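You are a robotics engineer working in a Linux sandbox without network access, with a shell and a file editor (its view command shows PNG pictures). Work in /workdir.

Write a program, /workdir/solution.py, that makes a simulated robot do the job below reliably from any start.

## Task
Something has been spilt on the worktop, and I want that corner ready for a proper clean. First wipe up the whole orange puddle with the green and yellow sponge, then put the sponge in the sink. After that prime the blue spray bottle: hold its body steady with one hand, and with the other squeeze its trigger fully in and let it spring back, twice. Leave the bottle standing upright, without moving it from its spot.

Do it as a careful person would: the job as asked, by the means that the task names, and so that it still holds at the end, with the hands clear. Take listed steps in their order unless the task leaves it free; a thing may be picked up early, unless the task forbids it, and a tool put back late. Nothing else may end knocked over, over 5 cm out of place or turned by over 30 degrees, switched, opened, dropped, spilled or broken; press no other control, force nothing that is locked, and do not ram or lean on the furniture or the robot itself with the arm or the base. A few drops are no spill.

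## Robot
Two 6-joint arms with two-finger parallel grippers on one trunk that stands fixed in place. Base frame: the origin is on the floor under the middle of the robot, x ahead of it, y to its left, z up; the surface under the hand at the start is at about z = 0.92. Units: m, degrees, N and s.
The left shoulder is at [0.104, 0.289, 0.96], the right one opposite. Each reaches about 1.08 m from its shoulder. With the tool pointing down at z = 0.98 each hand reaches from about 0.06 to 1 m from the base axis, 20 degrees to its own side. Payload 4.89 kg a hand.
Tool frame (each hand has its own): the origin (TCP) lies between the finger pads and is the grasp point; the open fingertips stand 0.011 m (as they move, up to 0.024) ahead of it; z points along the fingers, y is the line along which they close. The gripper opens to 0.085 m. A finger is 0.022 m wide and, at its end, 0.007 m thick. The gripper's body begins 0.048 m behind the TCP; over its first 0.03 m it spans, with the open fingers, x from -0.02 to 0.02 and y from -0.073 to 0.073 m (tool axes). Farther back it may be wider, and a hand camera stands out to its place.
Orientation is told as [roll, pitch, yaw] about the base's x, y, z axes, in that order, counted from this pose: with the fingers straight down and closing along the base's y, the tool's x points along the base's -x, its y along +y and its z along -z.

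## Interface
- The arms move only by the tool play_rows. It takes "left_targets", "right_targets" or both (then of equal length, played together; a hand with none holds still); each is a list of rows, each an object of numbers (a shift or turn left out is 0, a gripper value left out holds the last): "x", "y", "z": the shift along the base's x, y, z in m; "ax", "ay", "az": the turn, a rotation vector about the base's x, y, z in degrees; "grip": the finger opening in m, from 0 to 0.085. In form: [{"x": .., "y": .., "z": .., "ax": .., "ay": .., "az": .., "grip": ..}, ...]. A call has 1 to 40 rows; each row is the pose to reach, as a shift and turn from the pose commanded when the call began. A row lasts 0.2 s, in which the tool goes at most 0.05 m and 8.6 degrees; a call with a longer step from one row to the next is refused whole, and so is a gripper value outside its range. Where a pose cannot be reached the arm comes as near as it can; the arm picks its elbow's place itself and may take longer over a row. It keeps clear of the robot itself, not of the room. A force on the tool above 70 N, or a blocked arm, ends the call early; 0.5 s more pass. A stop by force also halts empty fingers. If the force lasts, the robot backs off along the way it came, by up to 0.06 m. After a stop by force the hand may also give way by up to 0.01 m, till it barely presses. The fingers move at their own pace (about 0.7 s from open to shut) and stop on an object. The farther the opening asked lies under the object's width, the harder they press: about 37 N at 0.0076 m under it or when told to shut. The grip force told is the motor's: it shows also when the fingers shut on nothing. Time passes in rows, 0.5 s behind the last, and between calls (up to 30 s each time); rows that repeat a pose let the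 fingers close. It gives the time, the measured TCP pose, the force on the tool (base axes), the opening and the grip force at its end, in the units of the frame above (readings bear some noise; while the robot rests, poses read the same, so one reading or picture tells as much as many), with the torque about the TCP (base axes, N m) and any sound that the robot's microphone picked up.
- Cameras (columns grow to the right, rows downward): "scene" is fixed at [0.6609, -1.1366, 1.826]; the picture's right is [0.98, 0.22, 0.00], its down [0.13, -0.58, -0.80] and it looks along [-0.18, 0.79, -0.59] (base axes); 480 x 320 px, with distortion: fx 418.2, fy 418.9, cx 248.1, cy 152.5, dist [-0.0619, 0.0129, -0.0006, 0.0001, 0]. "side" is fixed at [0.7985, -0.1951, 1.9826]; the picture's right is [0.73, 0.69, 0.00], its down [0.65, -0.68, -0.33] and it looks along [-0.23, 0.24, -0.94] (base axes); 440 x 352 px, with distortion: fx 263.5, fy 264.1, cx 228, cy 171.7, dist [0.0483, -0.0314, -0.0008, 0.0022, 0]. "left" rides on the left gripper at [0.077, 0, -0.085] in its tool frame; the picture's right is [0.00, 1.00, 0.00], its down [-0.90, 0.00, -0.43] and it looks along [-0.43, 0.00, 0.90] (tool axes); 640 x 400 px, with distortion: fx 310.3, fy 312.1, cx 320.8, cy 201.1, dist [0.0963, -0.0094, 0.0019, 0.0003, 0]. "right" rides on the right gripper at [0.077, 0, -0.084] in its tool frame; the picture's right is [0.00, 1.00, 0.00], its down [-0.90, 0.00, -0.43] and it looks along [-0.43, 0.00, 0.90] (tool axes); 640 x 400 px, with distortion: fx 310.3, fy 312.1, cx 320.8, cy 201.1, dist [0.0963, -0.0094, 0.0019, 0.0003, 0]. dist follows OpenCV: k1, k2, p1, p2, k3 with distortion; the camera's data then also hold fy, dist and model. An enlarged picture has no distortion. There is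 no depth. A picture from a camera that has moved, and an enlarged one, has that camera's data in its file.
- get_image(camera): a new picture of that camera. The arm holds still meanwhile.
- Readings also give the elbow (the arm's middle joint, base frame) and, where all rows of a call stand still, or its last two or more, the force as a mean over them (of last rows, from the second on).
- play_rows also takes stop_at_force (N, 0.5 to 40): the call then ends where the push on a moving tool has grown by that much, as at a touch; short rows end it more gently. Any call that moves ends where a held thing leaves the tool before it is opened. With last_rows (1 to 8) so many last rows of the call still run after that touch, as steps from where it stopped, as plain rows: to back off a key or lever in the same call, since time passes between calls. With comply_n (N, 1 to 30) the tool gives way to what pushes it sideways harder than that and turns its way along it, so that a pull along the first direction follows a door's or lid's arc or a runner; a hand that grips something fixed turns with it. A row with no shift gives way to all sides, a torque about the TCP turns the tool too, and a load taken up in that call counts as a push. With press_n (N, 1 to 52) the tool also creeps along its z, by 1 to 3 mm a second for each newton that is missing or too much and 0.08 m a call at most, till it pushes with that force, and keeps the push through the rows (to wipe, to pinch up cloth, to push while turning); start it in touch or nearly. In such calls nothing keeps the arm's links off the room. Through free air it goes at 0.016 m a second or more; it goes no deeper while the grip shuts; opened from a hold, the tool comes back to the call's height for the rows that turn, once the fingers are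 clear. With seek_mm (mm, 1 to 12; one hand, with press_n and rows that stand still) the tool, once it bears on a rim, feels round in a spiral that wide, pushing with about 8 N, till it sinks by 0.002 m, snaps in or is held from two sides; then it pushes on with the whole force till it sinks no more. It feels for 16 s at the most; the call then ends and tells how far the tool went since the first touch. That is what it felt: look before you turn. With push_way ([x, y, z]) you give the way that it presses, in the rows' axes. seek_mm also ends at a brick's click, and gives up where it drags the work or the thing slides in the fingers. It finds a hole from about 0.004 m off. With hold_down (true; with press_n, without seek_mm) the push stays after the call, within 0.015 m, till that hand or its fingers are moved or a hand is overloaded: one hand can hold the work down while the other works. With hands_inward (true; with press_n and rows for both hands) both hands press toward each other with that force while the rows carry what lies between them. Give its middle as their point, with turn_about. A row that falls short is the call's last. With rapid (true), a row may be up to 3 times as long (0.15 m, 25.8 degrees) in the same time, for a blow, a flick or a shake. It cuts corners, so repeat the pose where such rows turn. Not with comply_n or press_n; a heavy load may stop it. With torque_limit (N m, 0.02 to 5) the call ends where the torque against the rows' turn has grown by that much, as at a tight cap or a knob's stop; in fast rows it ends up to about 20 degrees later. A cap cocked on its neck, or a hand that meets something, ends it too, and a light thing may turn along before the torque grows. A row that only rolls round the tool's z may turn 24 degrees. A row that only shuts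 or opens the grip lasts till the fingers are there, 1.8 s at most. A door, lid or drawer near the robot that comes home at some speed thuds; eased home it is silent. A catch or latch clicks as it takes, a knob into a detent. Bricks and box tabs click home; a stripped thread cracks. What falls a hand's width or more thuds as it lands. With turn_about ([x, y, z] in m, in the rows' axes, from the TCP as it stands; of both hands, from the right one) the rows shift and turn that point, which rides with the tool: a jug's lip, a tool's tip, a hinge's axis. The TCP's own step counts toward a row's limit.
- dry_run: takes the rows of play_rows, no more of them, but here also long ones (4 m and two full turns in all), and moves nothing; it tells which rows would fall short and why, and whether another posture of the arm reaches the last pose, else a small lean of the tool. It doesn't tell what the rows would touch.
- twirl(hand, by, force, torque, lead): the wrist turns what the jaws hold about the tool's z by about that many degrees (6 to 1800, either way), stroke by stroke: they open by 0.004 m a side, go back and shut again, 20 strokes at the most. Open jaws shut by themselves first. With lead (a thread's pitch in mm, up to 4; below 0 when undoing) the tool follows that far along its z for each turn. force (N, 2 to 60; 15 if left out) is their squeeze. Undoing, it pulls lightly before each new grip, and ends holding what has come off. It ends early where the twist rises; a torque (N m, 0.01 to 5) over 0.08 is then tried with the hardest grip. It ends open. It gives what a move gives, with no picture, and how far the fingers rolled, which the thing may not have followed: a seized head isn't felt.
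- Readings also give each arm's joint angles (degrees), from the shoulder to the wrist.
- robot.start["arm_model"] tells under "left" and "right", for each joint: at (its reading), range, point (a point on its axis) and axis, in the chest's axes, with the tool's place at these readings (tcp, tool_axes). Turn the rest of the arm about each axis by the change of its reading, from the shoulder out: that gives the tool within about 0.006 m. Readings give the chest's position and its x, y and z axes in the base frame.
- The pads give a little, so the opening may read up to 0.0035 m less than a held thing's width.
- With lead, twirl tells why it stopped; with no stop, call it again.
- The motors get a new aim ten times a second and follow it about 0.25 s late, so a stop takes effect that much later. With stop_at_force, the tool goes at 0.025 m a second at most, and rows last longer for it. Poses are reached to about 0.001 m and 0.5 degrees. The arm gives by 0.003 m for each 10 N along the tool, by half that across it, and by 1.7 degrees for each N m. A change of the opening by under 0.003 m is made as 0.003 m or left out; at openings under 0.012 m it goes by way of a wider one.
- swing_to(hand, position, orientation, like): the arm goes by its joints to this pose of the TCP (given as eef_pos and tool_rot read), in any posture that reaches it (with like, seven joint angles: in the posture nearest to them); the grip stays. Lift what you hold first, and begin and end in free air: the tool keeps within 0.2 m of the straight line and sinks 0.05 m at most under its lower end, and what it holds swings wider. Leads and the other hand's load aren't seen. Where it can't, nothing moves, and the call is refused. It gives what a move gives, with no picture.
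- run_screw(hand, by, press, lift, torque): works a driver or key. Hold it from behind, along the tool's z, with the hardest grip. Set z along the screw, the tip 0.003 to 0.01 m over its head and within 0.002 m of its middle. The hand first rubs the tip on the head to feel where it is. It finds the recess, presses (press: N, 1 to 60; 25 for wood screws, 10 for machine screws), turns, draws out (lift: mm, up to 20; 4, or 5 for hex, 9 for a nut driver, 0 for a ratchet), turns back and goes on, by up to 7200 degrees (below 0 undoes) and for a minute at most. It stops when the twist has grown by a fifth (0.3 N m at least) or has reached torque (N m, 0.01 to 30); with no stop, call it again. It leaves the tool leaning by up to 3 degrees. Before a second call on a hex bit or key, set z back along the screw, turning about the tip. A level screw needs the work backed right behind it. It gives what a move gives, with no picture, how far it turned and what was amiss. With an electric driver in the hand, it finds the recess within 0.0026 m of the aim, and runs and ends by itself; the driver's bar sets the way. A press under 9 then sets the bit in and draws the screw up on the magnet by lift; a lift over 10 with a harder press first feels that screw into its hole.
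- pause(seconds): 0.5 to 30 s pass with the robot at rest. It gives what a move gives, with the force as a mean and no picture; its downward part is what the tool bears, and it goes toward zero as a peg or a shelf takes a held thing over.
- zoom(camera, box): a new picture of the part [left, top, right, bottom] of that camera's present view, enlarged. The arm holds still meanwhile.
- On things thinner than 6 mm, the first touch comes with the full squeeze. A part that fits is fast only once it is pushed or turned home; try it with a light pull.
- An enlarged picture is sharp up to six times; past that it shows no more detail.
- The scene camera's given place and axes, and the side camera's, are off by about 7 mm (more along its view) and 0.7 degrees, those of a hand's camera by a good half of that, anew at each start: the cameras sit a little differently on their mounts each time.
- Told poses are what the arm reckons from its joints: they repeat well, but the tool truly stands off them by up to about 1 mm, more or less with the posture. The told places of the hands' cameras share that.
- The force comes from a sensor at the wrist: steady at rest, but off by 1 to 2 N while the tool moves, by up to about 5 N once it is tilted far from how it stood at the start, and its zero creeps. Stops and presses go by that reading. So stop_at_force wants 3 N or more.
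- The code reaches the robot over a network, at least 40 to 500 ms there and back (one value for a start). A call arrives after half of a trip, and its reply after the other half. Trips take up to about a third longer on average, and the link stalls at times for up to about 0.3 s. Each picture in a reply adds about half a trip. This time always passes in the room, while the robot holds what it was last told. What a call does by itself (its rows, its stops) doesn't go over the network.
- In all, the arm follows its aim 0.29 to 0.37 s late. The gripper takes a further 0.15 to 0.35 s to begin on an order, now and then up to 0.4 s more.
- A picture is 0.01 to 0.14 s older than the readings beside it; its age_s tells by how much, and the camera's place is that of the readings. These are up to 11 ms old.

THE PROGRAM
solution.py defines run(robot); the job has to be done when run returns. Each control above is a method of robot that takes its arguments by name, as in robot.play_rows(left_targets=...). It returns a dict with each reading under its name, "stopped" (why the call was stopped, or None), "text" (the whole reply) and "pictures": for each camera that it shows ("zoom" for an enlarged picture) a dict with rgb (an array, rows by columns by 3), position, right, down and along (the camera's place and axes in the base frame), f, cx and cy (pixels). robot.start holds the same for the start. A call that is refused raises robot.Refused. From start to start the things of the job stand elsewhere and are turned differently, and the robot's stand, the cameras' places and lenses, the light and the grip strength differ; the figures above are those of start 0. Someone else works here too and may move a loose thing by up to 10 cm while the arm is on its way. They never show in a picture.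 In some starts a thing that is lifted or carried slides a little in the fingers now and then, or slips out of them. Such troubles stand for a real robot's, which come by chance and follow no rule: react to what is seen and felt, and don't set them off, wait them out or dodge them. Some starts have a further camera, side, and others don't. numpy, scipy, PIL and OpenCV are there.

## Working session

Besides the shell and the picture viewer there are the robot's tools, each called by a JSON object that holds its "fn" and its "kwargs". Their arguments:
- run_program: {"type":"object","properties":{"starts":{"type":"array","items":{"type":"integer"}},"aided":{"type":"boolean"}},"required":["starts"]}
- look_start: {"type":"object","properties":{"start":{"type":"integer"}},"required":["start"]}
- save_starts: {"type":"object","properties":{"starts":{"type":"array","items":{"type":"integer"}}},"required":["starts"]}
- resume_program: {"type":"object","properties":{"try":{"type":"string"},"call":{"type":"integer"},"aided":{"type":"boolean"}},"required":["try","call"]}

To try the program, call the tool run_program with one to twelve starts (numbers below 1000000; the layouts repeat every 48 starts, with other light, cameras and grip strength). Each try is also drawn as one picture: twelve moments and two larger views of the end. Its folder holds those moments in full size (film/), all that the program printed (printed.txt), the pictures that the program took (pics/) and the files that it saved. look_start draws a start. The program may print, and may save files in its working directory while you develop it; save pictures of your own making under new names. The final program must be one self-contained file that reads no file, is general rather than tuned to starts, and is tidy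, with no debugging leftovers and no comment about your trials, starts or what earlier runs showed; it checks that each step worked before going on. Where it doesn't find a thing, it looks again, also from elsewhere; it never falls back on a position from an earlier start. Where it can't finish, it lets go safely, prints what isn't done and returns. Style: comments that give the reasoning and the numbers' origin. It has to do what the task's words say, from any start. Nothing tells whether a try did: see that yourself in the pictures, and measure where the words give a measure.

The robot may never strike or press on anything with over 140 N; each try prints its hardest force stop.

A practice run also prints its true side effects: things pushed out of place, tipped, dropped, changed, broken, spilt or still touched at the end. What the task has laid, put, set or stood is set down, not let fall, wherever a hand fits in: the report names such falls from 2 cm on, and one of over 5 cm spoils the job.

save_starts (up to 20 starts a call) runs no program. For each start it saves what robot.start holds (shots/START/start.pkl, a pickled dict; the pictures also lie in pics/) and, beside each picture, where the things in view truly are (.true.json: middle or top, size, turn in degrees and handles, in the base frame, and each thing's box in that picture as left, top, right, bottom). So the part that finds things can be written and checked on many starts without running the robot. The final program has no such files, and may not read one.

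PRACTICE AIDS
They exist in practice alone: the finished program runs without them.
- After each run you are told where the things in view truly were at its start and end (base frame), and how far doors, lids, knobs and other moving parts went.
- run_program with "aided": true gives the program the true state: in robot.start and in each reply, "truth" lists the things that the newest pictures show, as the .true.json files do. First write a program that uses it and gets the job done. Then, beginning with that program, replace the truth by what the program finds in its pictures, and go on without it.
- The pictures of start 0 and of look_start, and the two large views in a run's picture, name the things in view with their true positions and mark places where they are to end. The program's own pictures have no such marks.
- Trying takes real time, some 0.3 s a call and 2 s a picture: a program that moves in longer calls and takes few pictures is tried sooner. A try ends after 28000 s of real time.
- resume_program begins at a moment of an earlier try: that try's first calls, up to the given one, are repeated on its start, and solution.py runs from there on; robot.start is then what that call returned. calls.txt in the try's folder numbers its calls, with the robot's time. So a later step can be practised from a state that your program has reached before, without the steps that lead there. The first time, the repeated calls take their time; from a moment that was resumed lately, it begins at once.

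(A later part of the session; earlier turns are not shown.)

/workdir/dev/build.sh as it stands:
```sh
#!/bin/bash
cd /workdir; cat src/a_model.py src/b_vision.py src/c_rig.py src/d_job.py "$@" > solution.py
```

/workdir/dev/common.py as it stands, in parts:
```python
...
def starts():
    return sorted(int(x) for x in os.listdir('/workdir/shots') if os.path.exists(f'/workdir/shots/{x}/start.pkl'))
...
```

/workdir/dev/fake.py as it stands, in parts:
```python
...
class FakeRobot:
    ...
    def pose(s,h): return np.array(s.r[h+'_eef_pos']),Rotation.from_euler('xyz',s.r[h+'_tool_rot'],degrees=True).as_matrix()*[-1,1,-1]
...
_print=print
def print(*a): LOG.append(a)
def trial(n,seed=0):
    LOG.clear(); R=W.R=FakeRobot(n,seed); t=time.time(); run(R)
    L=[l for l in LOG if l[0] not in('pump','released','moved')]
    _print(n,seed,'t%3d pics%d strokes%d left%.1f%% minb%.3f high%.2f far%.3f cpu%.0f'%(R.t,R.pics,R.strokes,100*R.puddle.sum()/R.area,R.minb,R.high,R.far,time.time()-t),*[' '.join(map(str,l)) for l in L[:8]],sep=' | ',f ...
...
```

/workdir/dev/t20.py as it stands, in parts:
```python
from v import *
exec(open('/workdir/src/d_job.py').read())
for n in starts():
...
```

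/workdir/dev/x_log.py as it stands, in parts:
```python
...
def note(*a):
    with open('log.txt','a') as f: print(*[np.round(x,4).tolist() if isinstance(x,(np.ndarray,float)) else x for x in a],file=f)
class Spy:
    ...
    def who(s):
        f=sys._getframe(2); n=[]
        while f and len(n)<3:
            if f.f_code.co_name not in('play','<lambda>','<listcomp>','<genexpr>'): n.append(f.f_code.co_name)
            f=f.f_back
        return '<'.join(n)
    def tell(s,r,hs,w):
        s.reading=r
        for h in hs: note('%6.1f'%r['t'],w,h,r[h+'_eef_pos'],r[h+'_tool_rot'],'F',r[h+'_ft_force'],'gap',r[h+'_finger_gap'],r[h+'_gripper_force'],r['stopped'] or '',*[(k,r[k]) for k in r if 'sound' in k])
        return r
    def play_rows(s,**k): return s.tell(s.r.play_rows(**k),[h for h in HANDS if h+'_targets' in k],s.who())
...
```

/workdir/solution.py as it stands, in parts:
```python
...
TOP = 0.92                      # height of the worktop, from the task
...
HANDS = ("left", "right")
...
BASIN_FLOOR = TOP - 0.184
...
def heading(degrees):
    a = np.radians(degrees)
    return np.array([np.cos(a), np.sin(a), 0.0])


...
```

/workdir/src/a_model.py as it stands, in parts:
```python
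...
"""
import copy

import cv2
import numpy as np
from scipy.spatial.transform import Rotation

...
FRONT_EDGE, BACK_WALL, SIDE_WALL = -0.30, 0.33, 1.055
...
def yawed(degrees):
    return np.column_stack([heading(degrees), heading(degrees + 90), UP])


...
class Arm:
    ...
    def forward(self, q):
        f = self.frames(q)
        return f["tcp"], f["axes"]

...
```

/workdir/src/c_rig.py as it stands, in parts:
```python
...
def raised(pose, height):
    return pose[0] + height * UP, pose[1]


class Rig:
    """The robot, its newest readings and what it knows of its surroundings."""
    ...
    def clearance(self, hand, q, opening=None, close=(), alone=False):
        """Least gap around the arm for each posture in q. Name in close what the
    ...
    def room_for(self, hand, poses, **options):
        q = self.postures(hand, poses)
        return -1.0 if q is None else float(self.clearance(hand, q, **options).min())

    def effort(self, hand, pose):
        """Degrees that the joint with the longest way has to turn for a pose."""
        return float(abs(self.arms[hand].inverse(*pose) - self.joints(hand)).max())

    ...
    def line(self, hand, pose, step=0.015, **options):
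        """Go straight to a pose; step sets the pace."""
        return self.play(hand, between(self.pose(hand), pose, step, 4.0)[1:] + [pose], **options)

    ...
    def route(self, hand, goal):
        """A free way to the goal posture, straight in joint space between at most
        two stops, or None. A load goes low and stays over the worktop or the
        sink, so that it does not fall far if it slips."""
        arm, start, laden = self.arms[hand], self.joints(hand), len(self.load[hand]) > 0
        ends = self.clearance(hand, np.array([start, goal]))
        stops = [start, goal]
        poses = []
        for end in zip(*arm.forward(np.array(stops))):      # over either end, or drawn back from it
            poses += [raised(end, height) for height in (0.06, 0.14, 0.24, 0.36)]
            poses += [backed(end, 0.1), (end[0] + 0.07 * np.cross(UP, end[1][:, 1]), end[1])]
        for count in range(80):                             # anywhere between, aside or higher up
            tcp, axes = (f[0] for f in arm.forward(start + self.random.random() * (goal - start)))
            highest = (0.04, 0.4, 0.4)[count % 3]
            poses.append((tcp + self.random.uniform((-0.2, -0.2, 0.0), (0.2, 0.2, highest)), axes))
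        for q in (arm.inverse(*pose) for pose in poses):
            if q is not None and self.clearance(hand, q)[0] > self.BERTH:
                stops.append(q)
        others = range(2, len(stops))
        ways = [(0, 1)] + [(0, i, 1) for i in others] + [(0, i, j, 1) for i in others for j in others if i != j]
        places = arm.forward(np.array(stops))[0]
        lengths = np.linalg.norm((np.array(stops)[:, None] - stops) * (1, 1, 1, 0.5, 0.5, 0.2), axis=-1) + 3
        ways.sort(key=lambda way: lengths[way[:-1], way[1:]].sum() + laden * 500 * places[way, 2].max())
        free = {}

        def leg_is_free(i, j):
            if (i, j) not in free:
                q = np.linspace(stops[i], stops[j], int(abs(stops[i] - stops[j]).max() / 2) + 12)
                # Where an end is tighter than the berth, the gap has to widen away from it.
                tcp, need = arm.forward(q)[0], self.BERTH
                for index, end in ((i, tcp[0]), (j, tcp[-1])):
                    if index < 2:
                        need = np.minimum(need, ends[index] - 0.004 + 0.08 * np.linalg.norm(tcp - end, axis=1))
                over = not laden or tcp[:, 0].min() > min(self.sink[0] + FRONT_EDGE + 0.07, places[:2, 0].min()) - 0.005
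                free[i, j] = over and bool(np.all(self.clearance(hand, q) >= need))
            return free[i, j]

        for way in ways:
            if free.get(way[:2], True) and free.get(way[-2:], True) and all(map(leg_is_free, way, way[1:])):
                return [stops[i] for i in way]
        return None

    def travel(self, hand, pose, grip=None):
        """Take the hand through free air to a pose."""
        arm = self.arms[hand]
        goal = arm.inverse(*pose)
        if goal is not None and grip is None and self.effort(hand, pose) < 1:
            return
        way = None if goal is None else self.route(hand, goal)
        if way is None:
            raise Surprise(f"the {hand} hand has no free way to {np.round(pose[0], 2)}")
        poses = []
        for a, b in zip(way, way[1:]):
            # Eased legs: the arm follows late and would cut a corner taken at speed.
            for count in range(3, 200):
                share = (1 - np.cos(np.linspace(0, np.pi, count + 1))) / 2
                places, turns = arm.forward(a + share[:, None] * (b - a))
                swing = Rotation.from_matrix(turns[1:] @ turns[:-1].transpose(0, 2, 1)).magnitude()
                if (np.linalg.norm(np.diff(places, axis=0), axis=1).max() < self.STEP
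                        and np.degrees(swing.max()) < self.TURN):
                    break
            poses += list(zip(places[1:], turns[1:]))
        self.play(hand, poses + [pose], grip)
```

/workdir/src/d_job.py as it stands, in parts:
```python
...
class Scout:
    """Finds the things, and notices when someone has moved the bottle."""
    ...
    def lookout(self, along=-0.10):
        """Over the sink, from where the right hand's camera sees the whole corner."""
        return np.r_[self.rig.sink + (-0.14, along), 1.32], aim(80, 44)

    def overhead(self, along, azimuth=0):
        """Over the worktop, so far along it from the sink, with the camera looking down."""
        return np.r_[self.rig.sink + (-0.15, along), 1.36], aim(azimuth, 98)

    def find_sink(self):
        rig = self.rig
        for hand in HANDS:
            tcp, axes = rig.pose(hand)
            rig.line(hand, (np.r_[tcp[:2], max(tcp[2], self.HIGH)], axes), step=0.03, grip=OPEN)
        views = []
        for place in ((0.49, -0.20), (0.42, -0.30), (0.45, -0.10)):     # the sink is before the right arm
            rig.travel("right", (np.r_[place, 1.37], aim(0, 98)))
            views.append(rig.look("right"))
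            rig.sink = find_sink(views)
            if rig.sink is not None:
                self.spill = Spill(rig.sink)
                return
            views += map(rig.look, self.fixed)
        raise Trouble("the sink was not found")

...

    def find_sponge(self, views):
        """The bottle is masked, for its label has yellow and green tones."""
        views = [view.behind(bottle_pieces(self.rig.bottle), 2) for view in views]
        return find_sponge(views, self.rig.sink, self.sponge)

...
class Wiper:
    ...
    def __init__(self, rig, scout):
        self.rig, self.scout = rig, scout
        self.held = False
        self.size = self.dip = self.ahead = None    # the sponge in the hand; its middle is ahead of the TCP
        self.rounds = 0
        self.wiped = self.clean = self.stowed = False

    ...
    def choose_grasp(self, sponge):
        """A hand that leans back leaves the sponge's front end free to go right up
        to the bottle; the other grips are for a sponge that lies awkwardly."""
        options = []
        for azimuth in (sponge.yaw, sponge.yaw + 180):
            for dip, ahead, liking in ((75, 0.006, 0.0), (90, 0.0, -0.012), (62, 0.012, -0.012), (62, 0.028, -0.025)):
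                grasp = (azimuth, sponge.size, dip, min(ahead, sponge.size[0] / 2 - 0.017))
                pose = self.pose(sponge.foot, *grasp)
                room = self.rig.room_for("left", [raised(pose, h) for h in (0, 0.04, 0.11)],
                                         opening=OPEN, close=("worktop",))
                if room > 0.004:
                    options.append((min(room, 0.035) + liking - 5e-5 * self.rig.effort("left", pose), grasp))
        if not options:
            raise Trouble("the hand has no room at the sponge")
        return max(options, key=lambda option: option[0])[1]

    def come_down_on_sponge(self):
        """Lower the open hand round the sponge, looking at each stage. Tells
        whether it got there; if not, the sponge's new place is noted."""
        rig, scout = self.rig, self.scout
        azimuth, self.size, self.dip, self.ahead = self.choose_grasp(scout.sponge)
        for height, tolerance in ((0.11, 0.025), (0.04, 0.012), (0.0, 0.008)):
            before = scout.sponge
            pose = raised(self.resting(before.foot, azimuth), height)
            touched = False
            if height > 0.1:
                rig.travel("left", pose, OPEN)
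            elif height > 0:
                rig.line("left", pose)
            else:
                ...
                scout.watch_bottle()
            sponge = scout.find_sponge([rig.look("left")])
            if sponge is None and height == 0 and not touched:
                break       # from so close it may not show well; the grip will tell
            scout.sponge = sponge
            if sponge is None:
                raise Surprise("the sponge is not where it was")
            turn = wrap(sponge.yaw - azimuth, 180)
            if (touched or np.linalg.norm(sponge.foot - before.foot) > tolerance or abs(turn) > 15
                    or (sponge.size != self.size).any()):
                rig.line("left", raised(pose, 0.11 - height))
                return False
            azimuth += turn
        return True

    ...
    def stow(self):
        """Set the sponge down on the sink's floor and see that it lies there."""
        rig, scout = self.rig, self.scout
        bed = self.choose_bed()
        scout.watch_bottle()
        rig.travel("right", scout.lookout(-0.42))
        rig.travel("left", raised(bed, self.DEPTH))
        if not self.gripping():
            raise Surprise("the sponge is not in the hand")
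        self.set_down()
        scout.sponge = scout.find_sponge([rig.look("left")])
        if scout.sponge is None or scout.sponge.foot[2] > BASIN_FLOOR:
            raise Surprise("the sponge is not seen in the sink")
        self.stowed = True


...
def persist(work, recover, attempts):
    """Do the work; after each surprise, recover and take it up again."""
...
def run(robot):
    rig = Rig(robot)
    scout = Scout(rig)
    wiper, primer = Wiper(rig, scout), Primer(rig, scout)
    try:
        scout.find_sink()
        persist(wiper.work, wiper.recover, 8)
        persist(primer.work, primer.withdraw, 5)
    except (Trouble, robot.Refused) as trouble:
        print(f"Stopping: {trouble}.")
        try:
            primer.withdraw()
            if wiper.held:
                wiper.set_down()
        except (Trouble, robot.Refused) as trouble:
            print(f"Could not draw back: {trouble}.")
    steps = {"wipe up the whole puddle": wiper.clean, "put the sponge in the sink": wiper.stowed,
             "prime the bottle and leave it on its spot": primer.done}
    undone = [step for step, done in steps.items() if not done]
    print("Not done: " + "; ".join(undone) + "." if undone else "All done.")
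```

```bash
cd /workdir && python3 - <<'EOF'
p='src/a_model.py'; s=open(p).read()
s=s.replace("import copy\n","import copy\nimport functools\n").replace("from scipy.spatial","from scipy.sparse.csgraph import dijkstra\nfrom scipy.spatial")
open(p,'w').write(s)
p='src/c_rig.py'; s=open(p).read()
s=s.replace('''straight in joint space between at most
        two stops, or None. A load goes low and stays over the worktop or the
        sink, so that it does not fall far if it slips."""''','''straight in joint space from stop to
        stop, or None. A load goes low and stays over the worktop or the sink,
        so that it does not fall far if it slips."""''')
a=s.index("        others = range(2, len(stops))"); b=s.index("    def travel(")
s=s[:a]+'''        places = arm.forward(np.array(stops))[0]
        # A leg costs its joints' degrees, 10 more for the stop and, with a load, 2.5 for each cm up or down.
        costs = (np.linalg.norm((np.array(stops)[:, None] - stops) * (1, 1, 1, 0.5, 0.5, 0.2), axis=-1) + 10
                 + laden * 250 * abs(places[:, None, 2] - places[:, 2]))

        @functools.cache
        def leg_is_free(i, j):
            q = np.linspace(stops[i], stops[j], int(abs(stops[i] - stops[j]).max() / 2) + 12)
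            # Where an end is tighter than the berth, the gap has to widen away from it.
            tcp, need = arm.forward(q)[0], self.BERTH
            for index, end in ((i, tcp[0]), (j, tcp[-1])):
                if index < 2:
                    need = np.minimum(need, ends[index] - 0.004 + 0.08 * np.linalg.norm(tcp - end, axis=1))
            over = not laden or tcp[:, 0].min() > min(self.sink[0] + FRONT_EDGE + 0.07, places[:2, 0].min()) - 0.005
            return over and np.all(self.clearance(hand, q) >= need)

        while True:     # only the legs of the cheapest way are tested; one that is not free is struck out
            total, onward = dijkstra(costs, indices=1, return_predecessors=True)
            if np.isinf(total[0]):
                return None
            way = [0]
            while way[-1] != 1:
                way.append(onward[way[-1]])
            blocked = next((leg for leg in sorted(zip(way, way[1:]), key=min) if not leg_is_free(*leg)), None)
            if blocked is None:
                return [stops[i] for i in way]
            costs[blocked] = costs[blocked[::-1]] = np.inf

'''+s[b:]
open(p,'w').write(s)
p='src/d_job.py'; s=open(p).read()
s=s.replace('''        self.rounds = 0
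''','''        self.missed = []    # the dips at which the hand came down in vain
        self.rounds = 0
''')
s=s.replace('''                    options.append((min(room, 0.035) + liking - 5e-5 * self.rig.effort("left", pose), grasp))''','''                    dislike = 5e-5 * self.rig.effort("left", pose) + 0.005 * self.missed.count(dip)
                    options.append((min(room, 0.035) + liking - dislike, grasp))''')
s=s.replace('''        for height, tolerance in ((0.11, 0.025), (0.04, 0.012), (0.0, 0.008)):''','''        # How far it may lie off along and across the hand; the open fingers have 0.012 m to spare on each side.
        for height, tolerance in ((0.11, (0.025, 0.025)), (0.04, (0.020, 0.012)), (0.0, (0.012, 0.008))):''')
s=s.replace('''            if (touched or np.linalg.norm(sponge.foot - before.foot) > tolerance or abs(turn) > 15
                    or (sponge.size != self.size).any()):
                rig.line("left", raised(pose, 0.11 - height))
''','''            off = abs((sponge.foot - before.foot) @ yawed(azimuth))
            if touched or (off > (*tolerance, 0.01)).any() or abs(turn) > 15 or (sponge.size != self.size).any():
                self.missed.append(self.dip)
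                rig.line("left", raised(pose, 0.11 - height))
''')
open(p,'w').write(s)
EOF
python3 -V; cd dev; export OMP_NUM_THREADS=1; L=$(python3 -c "from common import *; print(*starts())"); A=$(echo $L | cut -d' ' -f1-24); B=$(echo $L | cut -d' ' -f25-); (timeout 560 python3 fake.py 0 $A > f0a.txt 2>&1 & timeout 560 python3 fake.py 0 $B > f0b.txt 2>&1; wait); cat f0a.txt f0b.txt | sed 's/ | All done.//; s/left0.0% //; s/far0.000 //' | cut -c1-170
```

```text
Python 3.13.15
0 | 0 | t146 pics36 strokes2 minb0.010 high0.21 cpu9 | plan ('left', (180, 30, 0.022, 0.065), (-90, 0, 10))
1 | 0 | t145 pics36 strokes2 minb0.010 high0.13 cpu5 | plan ('right', (0, 40, 0.022, 0.085), (-90, 0, 20))
2 | 0 | t204 pics54 strokes2 minb0.012 high0.14 far0.030 cpu11 | plan ('right', (180, 24, 0.032, 0.085), (90, 0, 20)) | put back [-1.11022302e-16  0.00000000e+00 -5.68434
3 | 0 | t163 pics36 strokes2 minb0.011 high0.20 cpu6 | plan ('left', (0, 24, 0.022, 0.085), (-90, 0, 30))
4 | 0 | t170 pics37 strokes3 minb0.012 high0.23 cpu9 | plan ('right', (0, 24, 0.022, 0.085), (-90, 0, 20))
5 | 0 | t160 pics36 strokes2 minb0.012 high0.18 cpu6 | plan ('left', (180, 24, 0.022, 0.085), (-90, 0, 10))
6 | 0 | t164 pics37 strokes3 minb0.011 high0.26 cpu7 | plan ('right', (0, 24, 0.022, 0.085), (-90, 0, 20))
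7 | 0 | t171 pics36 strokes2 minb0.012 high0.12 cpu7 | plan ('right', (0, 24, 0.022, 0.085), (90, 0, 20))
8 | 0 | t145 pics36 strokes2 minb0.012 high0.14 cpu5 | plan ('right', (180, 24, 0.042, 0.085), (90, 0, 20))
9 | 0 | t155 pics36 strokes2 minb0.012 high0.17 cpu6 | plan ('left', (0, 24, 0.022, 0.085), (-90, 0, 20))
10 | 0 | t143 pics35 strokes2 minb0.012 high0.23 cpu7 | plan ('right', (0, 24, 0.022, 0.085), (-90, 0, 20))
11 | 0 | t146 pics36 strokes2 minb0.012 high0.24 cpu7 | plan ('right', (180, 24, 0.022, 0.085), (90, 0, 20))
12 | 0 | t159 pics37 strokes2 minb0.006 high0.13 cpu6 | plan ('right', (0, 24, 0.022, 0.085), (90, 0, 40))
13 | 0 | t148 pics36 strokes2 minb0.012 high0.18 cpu8 | plan ('right', (0, 24, 0.022, 0.085), (-90, 0, 20))
14 | 0 | t273 pics47 strokes9 minb-0.005 high0.12 cpu11 | plan ('right', (180, 24, 0.022, 0.085), (-90, -10, 40))
15 | 0 | t143 pics36 strokes2 minb0.004 high0.12 cpu5 | plan ('left', (180, 24, 0.022, 0.085), (-90, -10, 20))
16 | 0 | t146 pics36 strokes2 minb0.006 high0.15 cpu5 | plan ('left', (0, 24, 0.022, 0.085), (90, 0, 40))
17 | 0 | t170 pics36 strokes2 minb0.012 high0.12 cpu6 | plan ('right', (0, 24, 0.022, 0.085), (-90, 0, 20))
18 | 0 | t164 pics37 strokes2 minb0.012 high0.34 cpu6 | plan ('left', (180, 24, 0.022, 0.085), (-90, 0, 10))
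19 | 0 | t147 pics36 strokes2 minb0.012 high0.13 cpu5 | plan ('right', (180, 24, 0.022, 0.085), (90, 0, 10))
20 | 0 | t159 pics36 strokes2 minb0.012 high0.14 cpu5 | plan ('left', (180, 24, 0.022, 0.085), (-90, 0, 10))
21 | 0 | t153 pics37 strokes2 minb0.012 high0.12 cpu7 | plan ('left', (0, 24, 0.022, 0.085), (-90, 0, 20))
22 | 0 | t150 pics36 strokes2 minb0.010 high0.14 cpu5 | plan ('right', (180, 24, 0.022, 0.085), (90, 0, 20))
23 | 0 | t156 pics36 strokes2 minb0.012 high0.39 cpu7 | plan ('right', (0, 24, 0.022, 0.085), (-90, 0, 20))
24 | 0 | t147 pics36 strokes2 minb0.012 high0.15 cpu6 | plan ('left', (0, 24, 0.022, 0.085), (90, 0, 20))
25 | 0 | t160 pics43 strokes2 minb0.007 high0.40 cpu12 | Looking again: the left hand has no free way to [0.55 0.51 1.01]. | plan ('left', (0, 30, 0.022, 0.085), (90, 0, 
26 | 0 | t145 pics36 strokes2 minb0.012 high0.22 cpu9 | plan ('right', (180, 24, 0.022, 0.085), (90, 0, 20))
27 | 0 | t163 pics37 strokes3 minb0.012 high0.15 cpu6 | plan ('right', (0, 24, 0.022, 0.085), (-90, 0, 20))
28 | 0 | t147 pics36 strokes2 minb0.012 high0.15 cpu6 | plan ('right', (0, 24, 0.022, 0.085), (-90, 0, 20))
29 | 0 | t150 pics36 strokes2 minb0.012 high0.25 cpu6 | plan ('left', (0, 24, 0.022, 0.085), (90, 0, 20))
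30 | 0 | t166 pics37 strokes3 minb0.006 high0.12 cpu6 | plan ('left', (0, 40, 0.032, 0.085), (-90, 0, 20))
31 | 0 | t198 pics54 strokes2 minb0.012 high0.13 cpu7 | plan ('right', (180, 24, 0.032, 0.085), (90, 0, 20)) | put back [ 0.00000000e+00 -5.55111512e-17  0.00000000e+00]
32 | 0 | t152 pics36 strokes2 minb-0.003 high0.31 cpu8 | plan ('left', (0, 24, 0.022, 0.085), (-90, -20, 20))
33 | 0 | t153 pics36 strokes2 minb0.011 high0.24 cpu7 | plan ('left', (0, 30, 0.022, 0.085), (90, 0, 30))
34 | 0 | t144 pics37 strokes2 minb0.003 high0.15 cpu5 | plan ('left', (180, 40, 0.022, 0.045), (-90, -10, 20))
35 | 0 | t143 pics36 strokes2 minb0.012 high0.39 cpu7 | plan ('left', (0, 24, 0.022, 0.085), (90, 0, 20))
36 | 0 | t208 pics55 strokes3 minb0.000 high0.12 cpu8 | plan ('left', (0, 50, 0.042, 0.085), (90, 0, 20)) | put back [5.55111512e-17 0.00000000e+00 0.00000000e+00]
37 | 0 | t145 pics36 strokes2 minb0.012 high0.17 cpu6 | plan ('right', (180, 24, 0.022, 0.085), (90, 0, 20))
38 | 0 | t148 pics36 strokes2 minb0.012 high0.12 cpu5 | plan ('left', (180, 24, 0.022, 0.085), (-90, 0, 10))
40 | 0 | t162 pics37 strokes3 minb0.010 high0.17 cpu6 | plan ('left', (180, 24, 0.022, 0.085), (-90, 0, 10))
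41 | 0 | t151 pics36 strokes2 minb0.012 high0.35 cpu7 | plan ('right', (0, 24, 0.022, 0.085), (-90, 0, 20))
42 | 0 | t148 pics37 strokes2 minb0.012 high0.16 cpu6 | plan ('right', (180, 24, 0.022, 0.085), (90, 0, 20))
43 | 0 | t144 pics36 strokes2 minb0.012 high0.14 cpu5 | plan ('right', (180, 24, 0.022, 0.085), (90, 0, 20))
44 | 0 | t160 pics36 strokes2 minb0.012 high0.16 cpu6 | plan ('right', (180, 24, 0.022, 0.085), (90, 0, 20))
45 | 0 | t172 pics37 strokes3 minb0.014 high0.16 cpu5 | plan ('left', (0, 50, 0.042, 0.045), (-90, 0, 10))
46 | 0 | t145 pics36 strokes2 minb0.012 high0.15 cpu5 | plan ('left', (180, 24, 0.022, 0.085), (-90, 0, 10))
47 | 0 | t147 pics36 strokes2 minb0.004 high0.24 cpu7 | plan ('right', (180, 24, 0.022, 0.085), (90, 10, 20))
```

```bash
cd /workdir/dev && cat > t24.py <<'EOF'
import sys
sys.argv=['x','0']+sys.argv[1:]
exec(open('fake.py').read().split("if __name__")[0])
_route=Rig.route
def route(self,hand,goal):
    w=_route(self,hand,goal)
    if w is None:
        a=self.arms[hand]; p=self.pose(hand)
        for h in (0,0.06,0.14,0.24,0.36):
            _print(h,round(self.room_for(hand,[raised(p,h)]),3),round(self.room_for(hand,[raised(p,h)],alone=True),3),round(self.room_for(hand,[raised(p,h)],close=('bottle',)),3))
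        for k in range(8):
            t=time.time(); w2=_route(self,hand,goal); _print(None if w2 is None else a.forward(np.array(w2))[0][1:-1].round(2).tolist(),round(time.time()-t,1))
    return w
Rig.route=route
for n in sys.argv[2:]: trial(int(n),0)
EOF
OMP_NUM_THREADS=1 python3 t24.py 25
```

```text
0 0.038 0.038 0.038
0.06 0.041 0.041 0.081
0.14 0.036 0.036 0.096
0.24 -1.0 -1.0 -1.0
0.36 -1.0 -1.0 -1.0
[[0.66, 0.0, 1.01], [0.74, 0.33, 1.19]] 1.4
[[0.47, -0.07, 1.08], [0.5, 0.1, 1.2], [0.48, 0.23, 1.25], [0.55, 0.51, 1.07]] 1.6
[[0.66, 0.02, 1.09], [0.7, 0.65, 1.13]] 1.9
[[0.66, 0.02, 1.09], [0.47, 0.16, 1.26], [0.48, 0.34, 1.27]] 1.7
[[0.66, 0.02, 1.09], [0.75, 0.41, 1.11]] 1.1
[[0.53, 0.05, 1.03], [0.45, 0.06, 1.17], [0.49, 0.27, 1.28]] 2.1
[[0.46, 0.02, 1.23], [0.45, 0.23, 1.29], [0.55, 0.51, 1.07]] 2.1
[[0.66, 0.02, 1.09], [0.67, 0.67, 1.14]] 1.5
25 | 0 | t163 pics43 strokes2 left0.0% minb0.007 high0.40 far0.000 cpu24 | Looking again: the left hand has no free way to [0.55 0.51 1.01]. | plan ('left', (0, 30, 0.022, 0.085), (90, 0, 20)) | All done.
```

```bash
cd /workdir && python3 - <<'EOF'
p='src/c_rig.py'; s=open(p).read()
s=s.replace('''        way = None if goal is None else self.route(hand, goal)
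''','''        # The stops are drawn by chance, so a second search may find what the first did not.
        way = None if goal is None else self.route(hand, goal) or self.route(hand, goal)
''')
open(p,'w').write(s)
p='src/d_job.py'; s=open(p).read()
s=s.replace('''    def find_sponge(self, views):''','''    def sponge_in_sink(self):
        return self.sponge is not None and self.sponge.foot[2] < TOP

    def find_sponge(self, views):''')
s=s.replace('''    def overhead(self, along''','''    def leave_sink(self):
        """Take the right hand aside, so that the left one has the sink to itself."""
        self.rig.travel("right", self.lookout(-0.42))

    def overhead(self, along''')
s=s.replace('''        rig.travel("right", scout.lookout(-0.42))
''','''        scout.leave_sink()
''')
s=s.replace('''        if scout.sponge is None or scout.sponge.foot[2] > BASIN_FLOOR:
''','''        if not scout.sponge_in_sink():
''')
s=s.replace('''        rig = self.rig
        if not any(self.come_down''','''        rig = self.rig
        if self.scout.sponge_in_sink():
            self.scout.leave_sink()
        if not any(self.come_down''')
s=s.replace('''        persist(wiper.work, wiper.recover, 8)
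''','''        try:
            persist(wiper.work, wiper.recover, 8)
        except Trouble as trouble:
            if wiper.held or not (wiper.wiped and scout.sponge_in_sink()):
                raise
            print(f"The sponge slipped into the sink and stays as it fell: {trouble}.")
            wiper.stowed = True
''')
open(p,'w').write(s)
EOF
cat > dev/x_trouble.py <<'EOF'


# dev only: stage drops and stale beliefs to exercise the recovery code
class St: drops={'wipe_round':1,'stow':2}; stale=None; surveys=0; fake=set()
_pr=Spy.play_rows
def _play(s,**k):
    w=s.who(); f=sys._getframe(1); names=[]
    while f: names.append(f.f_code.co_name); f=f.f_back
    rows=k.get('left_targets')
    if 'travel' in names: St.stale=None
    if rows and 'travel' in names and s.reading['left_gripper_force']>1.5:
        for key in St.drops:
            if key in names and 'inspect' not in names and St.drops[key]>0 and len(rows)>6:
                St.drops[key]-=1; n=len(rows) if key=='stow' and St.drops[key]==0 else max(2,int(len(rows)*0.35))
                g=s.reading['left_finger_gap']; s.r.play_rows(left_targets=rows[:n]); s.r.play_rows(left_targets=[{'grip':0.085},{},{},{},{}])
                r=dict(s.r.play_rows(left_targets=[{'grip':0.04},{},{},{},{}])); r['stopped']='staged drop'
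                return s.tell(r,['left'],'DROP '+key)
    return s.tell(s.r.play_rows(**k),[h for h in HANDS if h+'_targets' in k],w)
Spy.play_rows=_play
_survey=Scout.survey
def _sv(s,sponge=False,spill=False):
    _survey(s,sponge,spill); St.surveys+=1; g=np.random.default_rng(int(1e4*s.rig.robot.start['left_eef_pos'][0])+St.surveys)
    d=g.uniform(0.05,0.1)*heading(g.uniform(0,360))
    if St.surveys==1: s.sponge.foot+=d; note('STALE sponge',d)
    elif not sponge and not spill and 'b' not in St.fake:
        St.fake.add('b'); d[2]=g.uniform(-25,25); s.rig.bottle=s.rig.bottle+d; s.watched=s.watched+d; note('STALE bottle',d)
        wb=s.watch_bottle
        def once(): s.watch_bottle=wb
        s.watch_bottle=once
Scout.survey=_sv
EOF
dev/build.sh dev/x_log.py dev/x_trouble.py && python3 -c "import ast;ast.parse(open('solution.py').read())" && echo ok
```

```text
ok
```

{"fn": "run_program", "kwargs": {"starts": [36,25,33,45], "aided": true}}

```text
start 36: the program ran to its end; ended at 386 s after 193 calls; force stops 0; side effects: sponge was dropped, not set down; sponge was let fall 22 cm into its place; picture: runs/016_start36/film.png
truly, at the start (base frame, m): sponge middle [0.5, 0.11, 0.936]; sink top [0.614, -0.203, 0.736], turned -90.0 degrees; glass cleaner spray middle [0.422, 0.278, 1.055], turned 169.0 degrees; glass cleaner spray trigger middle [0.458, 0.271, 1.145], turned to -0.0 degrees (shut 0.0, open 20.0); tap spout middle [0.841, -0.246, 1.143], turned to 0.0 degrees (shut 0.0, open -70.0); tap lever middle [0.841, -0.179, 1.011], turned to -0.0 degrees (shut 0.0, open 28.0); sink plug middle [0.494, -0.183, 0.75], turned -90.0 degrees
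truly, at the end (base frame, m): sponge middle [0.612, -0.087, 0.752]; sink top [0.614, -0.203, 0.736], turned -90.0 degrees; glass cleaner spray middle [0.423, 0.276, 1.055], turned 167.0 degrees; glass cleaner spray trigger middle [0.459, 0.268, 1.145], turned to -0.0 degrees (shut 0.0, open 20.0); tap spout middle [0.841, -0.246, 1.143], turned to 0.0 degrees (shut 0.0, open -70.0)
truly, parts that move: glass cleaner spray trigger turns from 0 (shut) to 20 (open) degrees: -0 at the start, -0 to 20 on the way, -0 at the end; tap spout turns from 0 (shut) to -70 (open) degrees: 0 at the start, 0 to 0 on the way, 0 at the end; tap lever turns from 0 (shut) to 28 (open) degrees: -0 at the start, -0 to -0 on the way, -0 at the end; hand soap bottle pump slides from 0 (shut) to 13 (open) mm: -0 at the start, -0 to -0 on the way, -0 at the end; corner cupboard door turns from 0 (shut) to 88 (open) degrees: 0 at the start, 0 to 0 on the way, 0 at the end; cotton bud box lid turns from 0 (shut) to 110 (open) degrees: -0 at the start, -0 to -0 on the way, -0 at the end; deodorant can button slides from 0 (shut) to 3 (open) mm: -0 at the start, -0 to -0 on the way, -0 at the end; air freshener can button slides from 0 (shut) to 3 (open) mm: -0 at the start, -0 to -0 on the way, -0 at the end
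Looking again: the left hand was stopped: staged drop.
Looking again: the left hand was stopped: staged drop.
Looking again: the left hand was stopped: staged drop.
Looking again: the bottle is not where it was.
All done.

start 25: the program ran to its end; ended at 222 s after 152 calls; force stops 0; side effects: sponge was dropped, not set down; sponge was laid on the spill, not wiped over it; sponge was let fall 19 cm into its place; picture: runs/016_start25/film.png
truly, at the start (base frame, m): sponge middle [0.634, 0.094, 0.936]; sink top [0.664, -0.203, 0.736], turned -90.0 degrees; glass cleaner spray middle [0.588, 0.214, 1.055], turned 153.0 degrees; glass cleaner spray trigger middle [0.621, 0.197, 1.145], turned to -0.0 degrees (shut 0.0, open 20.0); deodorant can button middle [0.894, 0.672, 1.134], slid to -0.0 (shut 0.0, open 0.003); cotton bud box lid middle [0.818, 0.738, 0.981], turned to -0.0 degrees (shut 0.0, open 110.0); deodorant can middle [0.894, 0.672, 1.025], turned -40.0 degrees; cotton bud box middle [0.818, 0.738, 0.948], turned -86.0 degrees
truly, at the end (base frame, m): sponge middle [0.526, 0.061, 0.936]; sink top [0.664, -0.203, 0.736], turned -90.0 degrees; glass cleaner spray middle [0.588, 0.213, 1.055], turned 154.0 degrees; glass cleaner spray trigger middle [0.621, 0.197, 1.145], turned to -0.0 degrees (shut 0.0, open 20.0); china duck middle [0.87, 0.111, 0.985], turned -50.0 degrees; nail brush middle [0.877, 0.101, 0.966], turned -50.0 degrees; sink plug middle [0.544, -0.183, 0.75], turned -90.0 degrees; tap spout middle [0.891, -0.246, 1.143], turned to 0.0 degrees (shut 0.0, open -70.0); soap bar middle [0.923, -0.021, 0.937], turned -26.0 degrees; soap saucer middle [0.926, -0.022, 0.929], turned -90.0 degrees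; tap lever middle [0.891, -0.179, 1.011], turned to -0.0 degrees (shut 0.0, open 28.0); hand soap bottle pump middle [0.952, 0.173, 1.084], slid to -0.0 (shut 0.0, open 0.013); hand soap bottle middle [0.948, 0.178, 0.991], turned 40.0 degrees
truly, parts that move: glass cleaner spray trigger turns from 0 (shut) to 20 (open) degrees: -0 at the start, -0 to -0 on the way, -0 at the end; deodorant can button slides from 0 (shut) to 3 (open) mm: -0 at the start, -0 to -0 on the way, -0 at the end; cotton bud box lid turns from 0 (shut) to 110 (open) degrees: -0 at the start, -0 to -0 on the way, -0 at the end; tap spout turns from 0 (shut) to -70 (open) degrees: 0 at the start, 0 to 0 on the way, 0 at the end; tap lever turns from 0 (shut) to 28 (open) degrees: -0 at the start, -0 to -0 on the way, -0 at the end; hand soap bottle pump slides from 0 (shut) to 13 (open) mm: -0 at the start, -0 to -0 on the way, -0 at the end
Looking again: the hand did not get round the sponge.
Looking again: the hand did not get round the sponge.
Looking again: the left hand was stopped: staged drop.
Stopping: the hand has no room at the sponge.
Not done: wipe up the whole puddle; put the sponge in the sink; prime the bottle and leave it on its spot.

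start 33: the program ran to its end; ended at 365 s after 194 calls; force stops 0; side effects: sponge was dropped, not set down; sponge was let fall 21 cm into its place; picture: runs/016_start33/film.png
truly, at the start (base frame, m): sponge middle [0.443, 0.207, 0.936]; sink top [0.614, -0.152, 0.736], turned -90.0 degrees; glass cleaner spray middle [0.618, 0.433, 1.055], turned -178.0 degrees; glass cleaner spray trigger middle [0.655, 0.435, 1.145], turned to -0.0 degrees (shut 0.0, open 20.0); sink plug middle [0.494, -0.133, 0.75], turned -90.0 degrees
truly, at the end (base frame, m): sponge middle [0.61, -0.068, 0.752]; sink top [0.614, -0.152, 0.736], turned -90.0 degrees; glass cleaner spray middle [0.619, 0.432, 1.055], turned -178.0 degrees; glass cleaner spray trigger middle [0.656, 0.433, 1.145], turned to -0.0 degrees (shut 0.0, open 20.0); tap spout middle [0.841, -0.196, 1.143], turned to 0.0 degrees (shut 0.0, open -70.0)
truly, parts that move: glass cleaner spray trigger turns from 0 (shut) to 20 (open) degrees: -0 at the start, -0 to 20 on the way, -0 at the end; tap spout turns from 0 (shut) to -70 (open) degrees: 0 at the start, 0 to 0 on the way, 0 at the end; cotton bud box lid turns from 0 (shut) to 110 (open) degrees: -0 at the start, -0 to -0 on the way, -0 at the end; deodorant can button slides from 0 (shut) to 3 (open) mm: -0 at the start, -0 to -0 on the way, -0 at the end; air freshener can button slides from 0 (shut) to 3 (open) mm: -0 at the start, -0 to -0 on the way, -0 at the end; tap lever turns from 0 (shut) to 28 (open) degrees: -0 at the start, -0 to -0 on the way, -0 at the end; hand soap bottle pump slides from 0 (shut) to 13 (open) mm: -0 at the start, -0 to -0 on the way, -0 at the end
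Looking again: the left hand was stopped: staged drop.
Looking again: the left hand was stopped: staged drop.
Looking again: the left hand was stopped: staged drop.
Looking again: the bottle has been moved.
All done.

start 45: the program ran to its end; ended at 223 s after 118 calls; force stops 0; side effects: sponge was dropped, not set down; sponge was let fall 23 cm into its place; picture: runs/016_start45/film.png
truly, at the start (base frame, m): sponge middle [0.469, 0.09, 0.936]; sink top [0.564, -0.203, 0.736], turned -90.0 degrees; glass cleaner spray middle [0.527, 0.486, 1.055], turned 1.0 degrees; glass cleaner spray trigger middle [0.49, 0.485, 1.145], turned to -0.0 degrees (shut 0.0, open 20.0)
truly, at the end (base frame, m): sponge middle [0.548, -0.097, 0.752]; sink top [0.564, -0.203, 0.736], turned -90.0 degrees; glass cleaner spray middle [0.527, 0.486, 1.055], turned 1.0 degrees; glass cleaner spray trigger middle [0.49, 0.485, 1.145], turned to -0.0 degrees (shut 0.0, open 20.0); tap spout middle [0.791, -0.246, 1.143], turned to 0.0 degrees (shut 0.0, open -70.0)
truly, parts that move: glass cleaner spray trigger turns from 0 (shut) to 20 (open) degrees: -0 at the start, -0 to -0 on the way, -0 at the end; tap spout turns from 0 (shut) to -70 (open) degrees: 0 at the start, 0 to 0 on the way, 0 at the end; hand soap bottle pump slides from 0 (shut) to 13 (open) mm: -0 at the start, -0 to -0 on the way, -0 at the end; tap lever turns from 0 (shut) to 28 (open) degrees: -0 at the start, -0 to -0 on the way, -0 at the end
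Looking again: the left hand was stopped: staged drop.
Looking again: the left hand was stopped: staged drop.
Looking again: the left hand was stopped: staged drop.
Stopping: not found: the sponge.
Not done: put the sponge in the sink; prime the bottle and leave it on its spot.
```

```bash
cd /workdir && grep -v "pic \|follow_bottle\|trigger" runs/016_start25/log.txt | sed -n 6,60p | cut -c1-190; echo ......; grep -v "pic \|follow_bottle\|trigger" runs/016_start25/log.txt | tail -22 | cut -c1-190; echo; tail -48 runs/016_start45/log.txt | grep -v "follow_bottle\|trigger" | cut -c1-150
```

```text
   5.6 line<find_sink<run right [0.3874, -0.0135, 1.3403] [0.0, 0.0, 0.0] F [-0.1, 0.0, 0.1] gap 0.0851 0.0 
   8.4 travel<find_sink<run right [0.4907, -0.1997, 1.3702] [-0.1, 8.2, 0.1] F [-0.9, 0.0, -0.1] gap 0.0851 0.1 
        find_sink [0.66, -0.2]
  14.2 travel<survey<_sv right [0.5199, -0.2999, 1.3196] [0.4, -46.0, 79.7] F [-1.0, 0.0, 2.8] gap 0.0851 0.1 
  18.2 travel<survey<_sv left [0.5101, 0.1601, 1.3601] [0.0, 7.7, 0.1] F [0.6, 0.6, -0.7] gap 0.0851 0.0 
  21.8 travel<survey<_sv left [0.51, 0.4601, 1.36] [0.0, 8.1, -0.2] F [-0.1, -0.4, -0.6] gap 0.0851 0.1 
        find_bottle [0.586, 0.215, 334.0]
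        find_sponge ([0.639, 0.094, 0.92], -72, [0.09, 0.06, 0.032])
        spill mm2 6880 site 14528 unseen 0
STALE sponge [0.023, -0.0484, 0.0]
  30.7 travel<come_down_on_sponge<take left [0.6657, 0.034, 1.0611] [0.1, -27.6, 107.8] F [1.3, 1.5, 0.9] gap 0.0851 0.0 
        find_sponge ([0.633, 0.095, 0.92], -72, [0.09, 0.06, 0.032])
  32.6 line<come_down_on_sponge<take left [0.6658, 0.034, 1.0611] [0.1, -28.1, 108.2] F [0.8, 0.7, 0.4] gap 0.0851 0.0 
  34.2 travel<come_down_on_sponge<take left [0.6424, 0.0687, 1.0611] [-0.4, -28.2, 108.0] F [1.2, 1.1, 0.1] gap 0.0851 0.0 
        find_sponge ([0.635, 0.0955, 0.92], -72, [0.09, 0.06, 0.032])
  36.9 line<come_down_on_sponge<take left [0.6431, 0.069, 0.9904] [0.2, -27.8, 107.8] F [1.7, 1.2, 0.0] gap 0.0851 0.0 
        find_sponge ([0.635, 0.095, 0.92], -71, [0.09, 0.06, 0.032])
  40.2 line<come_down_on_sponge<take left [0.6465, 0.0666, 0.9914] [-1.1, -27.1, 109.3] F [0.6, 0.8, -0.2] gap 0.0851 0.0 stopped in row 3 (left hand): the arm was blocked (forearm on someth
        find_sponge ([0.6345, 0.0945, 0.92], -72, [0.09, 0.06, 0.032])
  42.7 line<come_down_on_sponge<take left [0.644, 0.0687, 1.0614] [0.1, -27.9, 108.6] F [0.8, 1.2, -0.2] gap 0.0851 0.0 
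  44.3 travel<come_down_on_sponge<take left [0.6437, 0.0679, 1.0609] [0.1, -27.9, 108.1] F [1.1, 1.6, -0.3] gap 0.0851 0.0 
        find_sponge ([0.634, 0.0955, 0.92], -72, [0.09, 0.06, 0.032])
  46.9 line<come_down_on_sponge<take left [0.6425, 0.0683, 0.9911] [-0.1, -28.2, 108.0] F [1.2, 1.0, 0.3] gap 0.0851 0.0 
        find_sponge ([0.635, 0.095, 0.92], -72, [0.09, 0.06, 0.032])
  50.4 line<come_down_on_sponge<take left [0.6451, 0.0665, 0.9901] [-1.0, -27.4, 108.4] F [1.7, 1.1, -0.2] gap 0.0851 0.0 stopped in row 3 (left hand): the arm was blocked (forearm on someth
        find_sponge ([0.6345, 0.094, 0.92], -74, [0.09, 0.06, 0.032])
  52.9 line<come_down_on_sponge<take left [0.6435, 0.0681, 1.0612] [0.1, -28.1, 107.8] F [1.8, 1.2, -0.5] gap 0.0851 0.0 
  54.5 travel<come_down_on_sponge<take left [0.6425, 0.0678, 1.0612] [0.2, -28.1, 106.8] F [1.7, 1.2, -0.2] gap 0.0851 0.0 
        find_sponge ([0.6345, 0.095, 0.92], -73, [0.09, 0.06, 0.032])
  57.2 line<come_down_on_sponge<take left [0.6425, 0.0678, 0.991] [-0.4, -27.8, 107.1] F [0.9, 1.2, 0.4] gap 0.0851 0.0 
        find_sponge ([0.635, 0.095, 0.92], -73, [0.09, 0.06, 0.032])
  59.7 line<come_down_on_sponge<take left [0.6455, 0.0676, 0.9782] [-1.3, -27.0, 107.9] F [2.1, 1.9, 0.0] gap 0.0851 0.0 stopped in row 3 (left hand): the arm was blocked (forearm on somethi
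        TRUE glass cleaner spray ([0.584, 0.215, 1.055], -27.0, 1)
        find_sponge ([0.6345, 0.094, 0.92], -73, [0.09, 0.06, 0.032])
  62.3 line<come_down_on_sponge<take left [0.643, 0.0682, 1.0602] [0.0, -28.2, 107.2] F [1.6, 0.4, -0.1] gap 0.0851 0.1 
  63.9 rest<recover<persist left [0.6431, 0.0682, 1.0601] [0.0, -28.2, 107.2] F [1.6, 0.4, 0.1] gap 0.0851 0.1 
  63.9 rest<recover<persist right [0.5198, -0.3001, 1.3196] [0.4, -46.0, 79.7] F [-0.8, -0.5, 2.3] gap 0.0851 0.1 
  65.7 grip<release<recover left [0.6431, 0.0682, 1.0601] [0.0, -28.2, 107.2] F [1.6, 0.5, 0.1] gap 0.0851 0.1 
        TRUE glass cleaner spray ([0.585, 0.215, 1.055], -27.0, 0)
        find_bottle [0.582, 0.2205, 325.0]
  72.4 travel<survey<_sv left [0.5101, 0.1602, 1.3597] [0.1, 8.0, 0.0] F [0.5, 0.1, -0.4] gap 0.0851 0.1 
  76.0 travel<survey<_sv left [0.5098, 0.4593, 1.3597] [0.0, 7.9, -0.5] F [0.6, -0.1, -0.3] gap 0.0851 0.0 
        find_bottle [0.5865, 0.215, 334.0]
        find_sponge ([0.6385, 0.0935, 0.92], -71, [0.09, 0.06, 0.032])
        spill mm2 6944 site 14632 unseen 0
  83.4 travel<come_down_on_sponge<take left [0.6477, 0.0678, 1.0613] [0.1, -28.0, 109.0] F [1.1, 0.9, 0.2] gap 0.0851 0.0 
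        find_sponge ([0.633, 0.095, 0.92], -72, [0.09, 0.06, 0.032])
  86.0 line<come_down_on_sponge<take left [0.6414, 0.0685, 0.991] [-0.2, -27.9, 107.8] F [1.1, 1.1, 0.1] gap 0.0851 0.1 
        find_sponge ([0.6345, 0.0945, 0.92], -72, [0.09, 0.06, 0.032])
  89.5 line<come_down_on_sponge<take left [0.644, 0.0661, 0.9897] [-1.0, -27.2, 108.3] F [1.9, 0.7, 0.0] gap 0.0851 0.1 stopped in row 3 (left hand): the arm was blocked (forearm on somethin
        find_sponge ([0.634, 0.0945, 0.92], -71, [0.09, 0.06, 0.032])
  91.9 line<come_down_on_sponge<take left [0.6435, 0.0677, 1.0606] [0.0, -27.8, 107.7] F [1.4, 1.1, 0.0] gap 0.0851 0.1 
  93.5 travel<come_down_on_sponge<take left [0.643, 0.0687, 1.0619] [0.1, -28.4, 108.8] F [1.8, 0.7, -0.1] gap 0.0851 0.1 
        find_sponge ([0.634, 0.095, 0.92], -72, [0.09, 0.06, 0.032])
  96.1 line<come_down_on_sponge<take left [0.6424, 0.0679, 0.9903] [0.1, -27.9, 108.3] F [2.1, 0.8, 0.4] gap 0.0851 0.0 
......
        find_sponge ([0.635, 0.095, 0.92], -72, [0.09, 0.06, 0.032])
 181.8 line<come_down_on_sponge<take left [0.6439, 0.0682, 0.9515] [-0.1, -28.2, 108.1] F [0.8, 1.1, 0.2] gap 0.0851 0.1 
        TRUE glass cleaner spray ([0.59, 0.223, 1.056], -27.0, 4)
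        find_sponge ([0.635, 0.093, 0.92], -73, [0.09, 0.06, 0.032])
 184.7 grip<take<work left [0.644, 0.0678, 0.9535] [-0.3, -28.0, 108.2] F [1.6, -0.5, 3.9] gap 0.0437 6.7 
 186.5 line<lift<take left [0.6434, 0.0682, 1.0068] [-0.2, -28.1, 108.2] F [0.4, 1.4, -0.8] gap 0.0429 4.9 
        TRUE sponge ([0.634, 0.097, 0.984], -73, 1.003)
        TRUE glass cleaner spray ([0.585, 0.214, 1.055], -26.0, 0)
 198.1 DROP wipe_round left [0.5365, 0.0471, 1.15] [0.0, -28.1, 120.7] F [1.5, 0.8, 0.0] gap 0.0399 0.0 staged drop
 199.7 rest<recover<persist left [0.5365, 0.0471, 1.15] [0.0, -28.1, 120.7] F [1.6, 0.7, 0.0] gap 0.0399 0.0 
 199.7 rest<recover<persist right [0.5198, -0.3001, 1.3196] [0.4, -46.0, 79.7] F [-1.1, -0.6, 2.2] gap 0.0851 0.1 
 202.3 grip<release<recover left [0.5365, 0.0471, 1.15] [0.0, -28.1, 120.7] F [1.3, 0.8, -0.1] gap 0.0851 0.2 
        TRUE sponge ([0.526, 0.061, 0.936], -52, 0.952)
        find_bottle [0.6, 0.1905, -29.0]
 209.7 travel<survey<_sv left [0.5104, 0.1595, 1.36] [0.0, 8.1, -0.1] F [0.3, -0.1, -0.4] gap 0.0851 0.1 
 213.2 travel<survey<_sv left [0.5096, 0.4598, 1.3601] [0.0, 8.0, 0.0] F [0.3, -0.8, -0.3] gap 0.0851 0.0 
        find_bottle [0.587, 0.214, 334.0]
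        find_sponge ([0.532, 0.057, 0.92], -51, [0.09, 0.06, 0.032])
        spill mm2 7012 site 14740 unseen 0
 220.4 travel<come_down_on_sponge<take left [0.5278, 0.0615, 1.0609] [-0.1, -15.1, -50.7] F [-0.5, -0.2, 0.0] gap 0.0851 0.1 
        find_sponge ([0.5515, 0.026, 0.736], 38, [0.09, 0.06, 0.032])
 222.4 line<come_down_on_sponge<take left [0.5289, 0.0622, 1.0611] [-0.1, -15.1, -51.2] F [-0.4, 0.1, -0.4] gap 0.0851 0.0 

    pic 39 left look<come_down_on_sponge<take
        find_sponge ([0.4515, 0.214, 0.92], 10, [0.09, 0.06, 0.032])
 174.4 grip<take<work left [0.4451, 0.2125, 0.9541] [-0.2, -15.1, 10.3] F [-0.8, 0.4, 5.0] gap 0.042 8.3 
 176.2 line<lift<take left [0.4453, 0.213, 1.0064] [-0.1, -15.0, 10.3] F [0.3, 0.6, 0.0] gap 0.0411 5.9 
    pic 40 right look<watch_bottle<stow
        TRUE sponge ([0.453, 0.214, 0.983], 9, 1.001)
 181.0 travel<leave_sink<stow right [0.4219, -0.6238, 1.3203] [0.2, -45.9, 79.6] F [-0.9, 2.4, 1.6] gap 0.0852 0.1 
 189.9 DROP stow left [0.5587, -0.0896, 1.0056] [-0.2, -14.8, 59.9] F [0.2, 0.5, 0.7] gap 0.0405 0.0 staged drop
 191.5 rest<recover<persist left [0.5587, -0.0896, 1.0056] [-0.2, -14.8, 59.9] F [0.1, 0.4, 0.8] gap 0.0405 0.0 
 191.5 rest<recover<persist right [0.4218, -0.6239, 1.3203] [0.2, -45.9, 79.6] F [-1.3, 2.3, 1.2] gap 0.0852 0.1 
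 194.1 grip<release<recover left [0.5587, -0.0896, 1.0056] [-0.2, -14.8, 59.9] F [0.1, 0.4, 0.6] gap 0.0852 0.1 
 195.7 line<recover<persist left [0.5584, -0.0894, 1.0405] [-0.2, -14.8, 59.9] F [0.3, 0.1, 0.6] gap 0.0852 0.1 
 199.3 travel<survey<_sv right [0.4222, -0.3039, 1.32] [-0.2, -46.1, 80.2] F [-1.4, 2.1, 1.4] gap 0.0852 0.1 
    pic 41 right look<survey<_sv
        TRUE sponge ([0.548, -0.097, 0.752], 62, 0.768)
    pic 42 scene look<survey<_sv
    pic 43 side look<survey<_sv
        find_bottle [0.532, 0.4855, 181.0]
 204.7 travel<survey<_sv left [0.4126, 0.1561, 1.3601] [-0.2, 7.7, 0.2] F [-0.1, -0.6, -0.4] gap 0.0852 0.1 
    pic 44 left look<survey<_sv
 208.6 travel<survey<_sv left [0.4121, 0.4557, 1.3601] [0.1, 7.8, -0.2] F [0.6, -0.2, -0.6] gap 0.0852 0.0 
    pic 45 left look<survey<_sv
    pic 46 right look<survey<_sv
        find_bottle [0.5275, 0.485, 182.0]
        find_sponge None
        find_sponge None
 214.1 travel<survey<_sv left [0.4114, 0.3162, 1.3595] [-0.1, 8.3, 59.9] F [0.2, 0.3, -0.7] gap 0.0852 0.1 
    pic 47 left look<survey<_sv
    pic 48 right look<survey<_sv
        find_bottle [0.5295, 0.484, 180.0]
        find_sponge None
        find_sponge None
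 221.7 travel<survey<_sv left [0.4123, 0.3158, 1.3602] [0.2, 7.8, -59.8] F [0.0, -0.4, 0.2] gap 0.0852 0.1 
    pic 49 left look<survey<_sv
    pic 50 right look<survey<_sv
    pic 51 scene look<survey<_sv
    pic 52 side look<survey<_sv
        find_bottle [0.5295, 0.487, 182.0]
        find_sponge None
        find_sponge None
```

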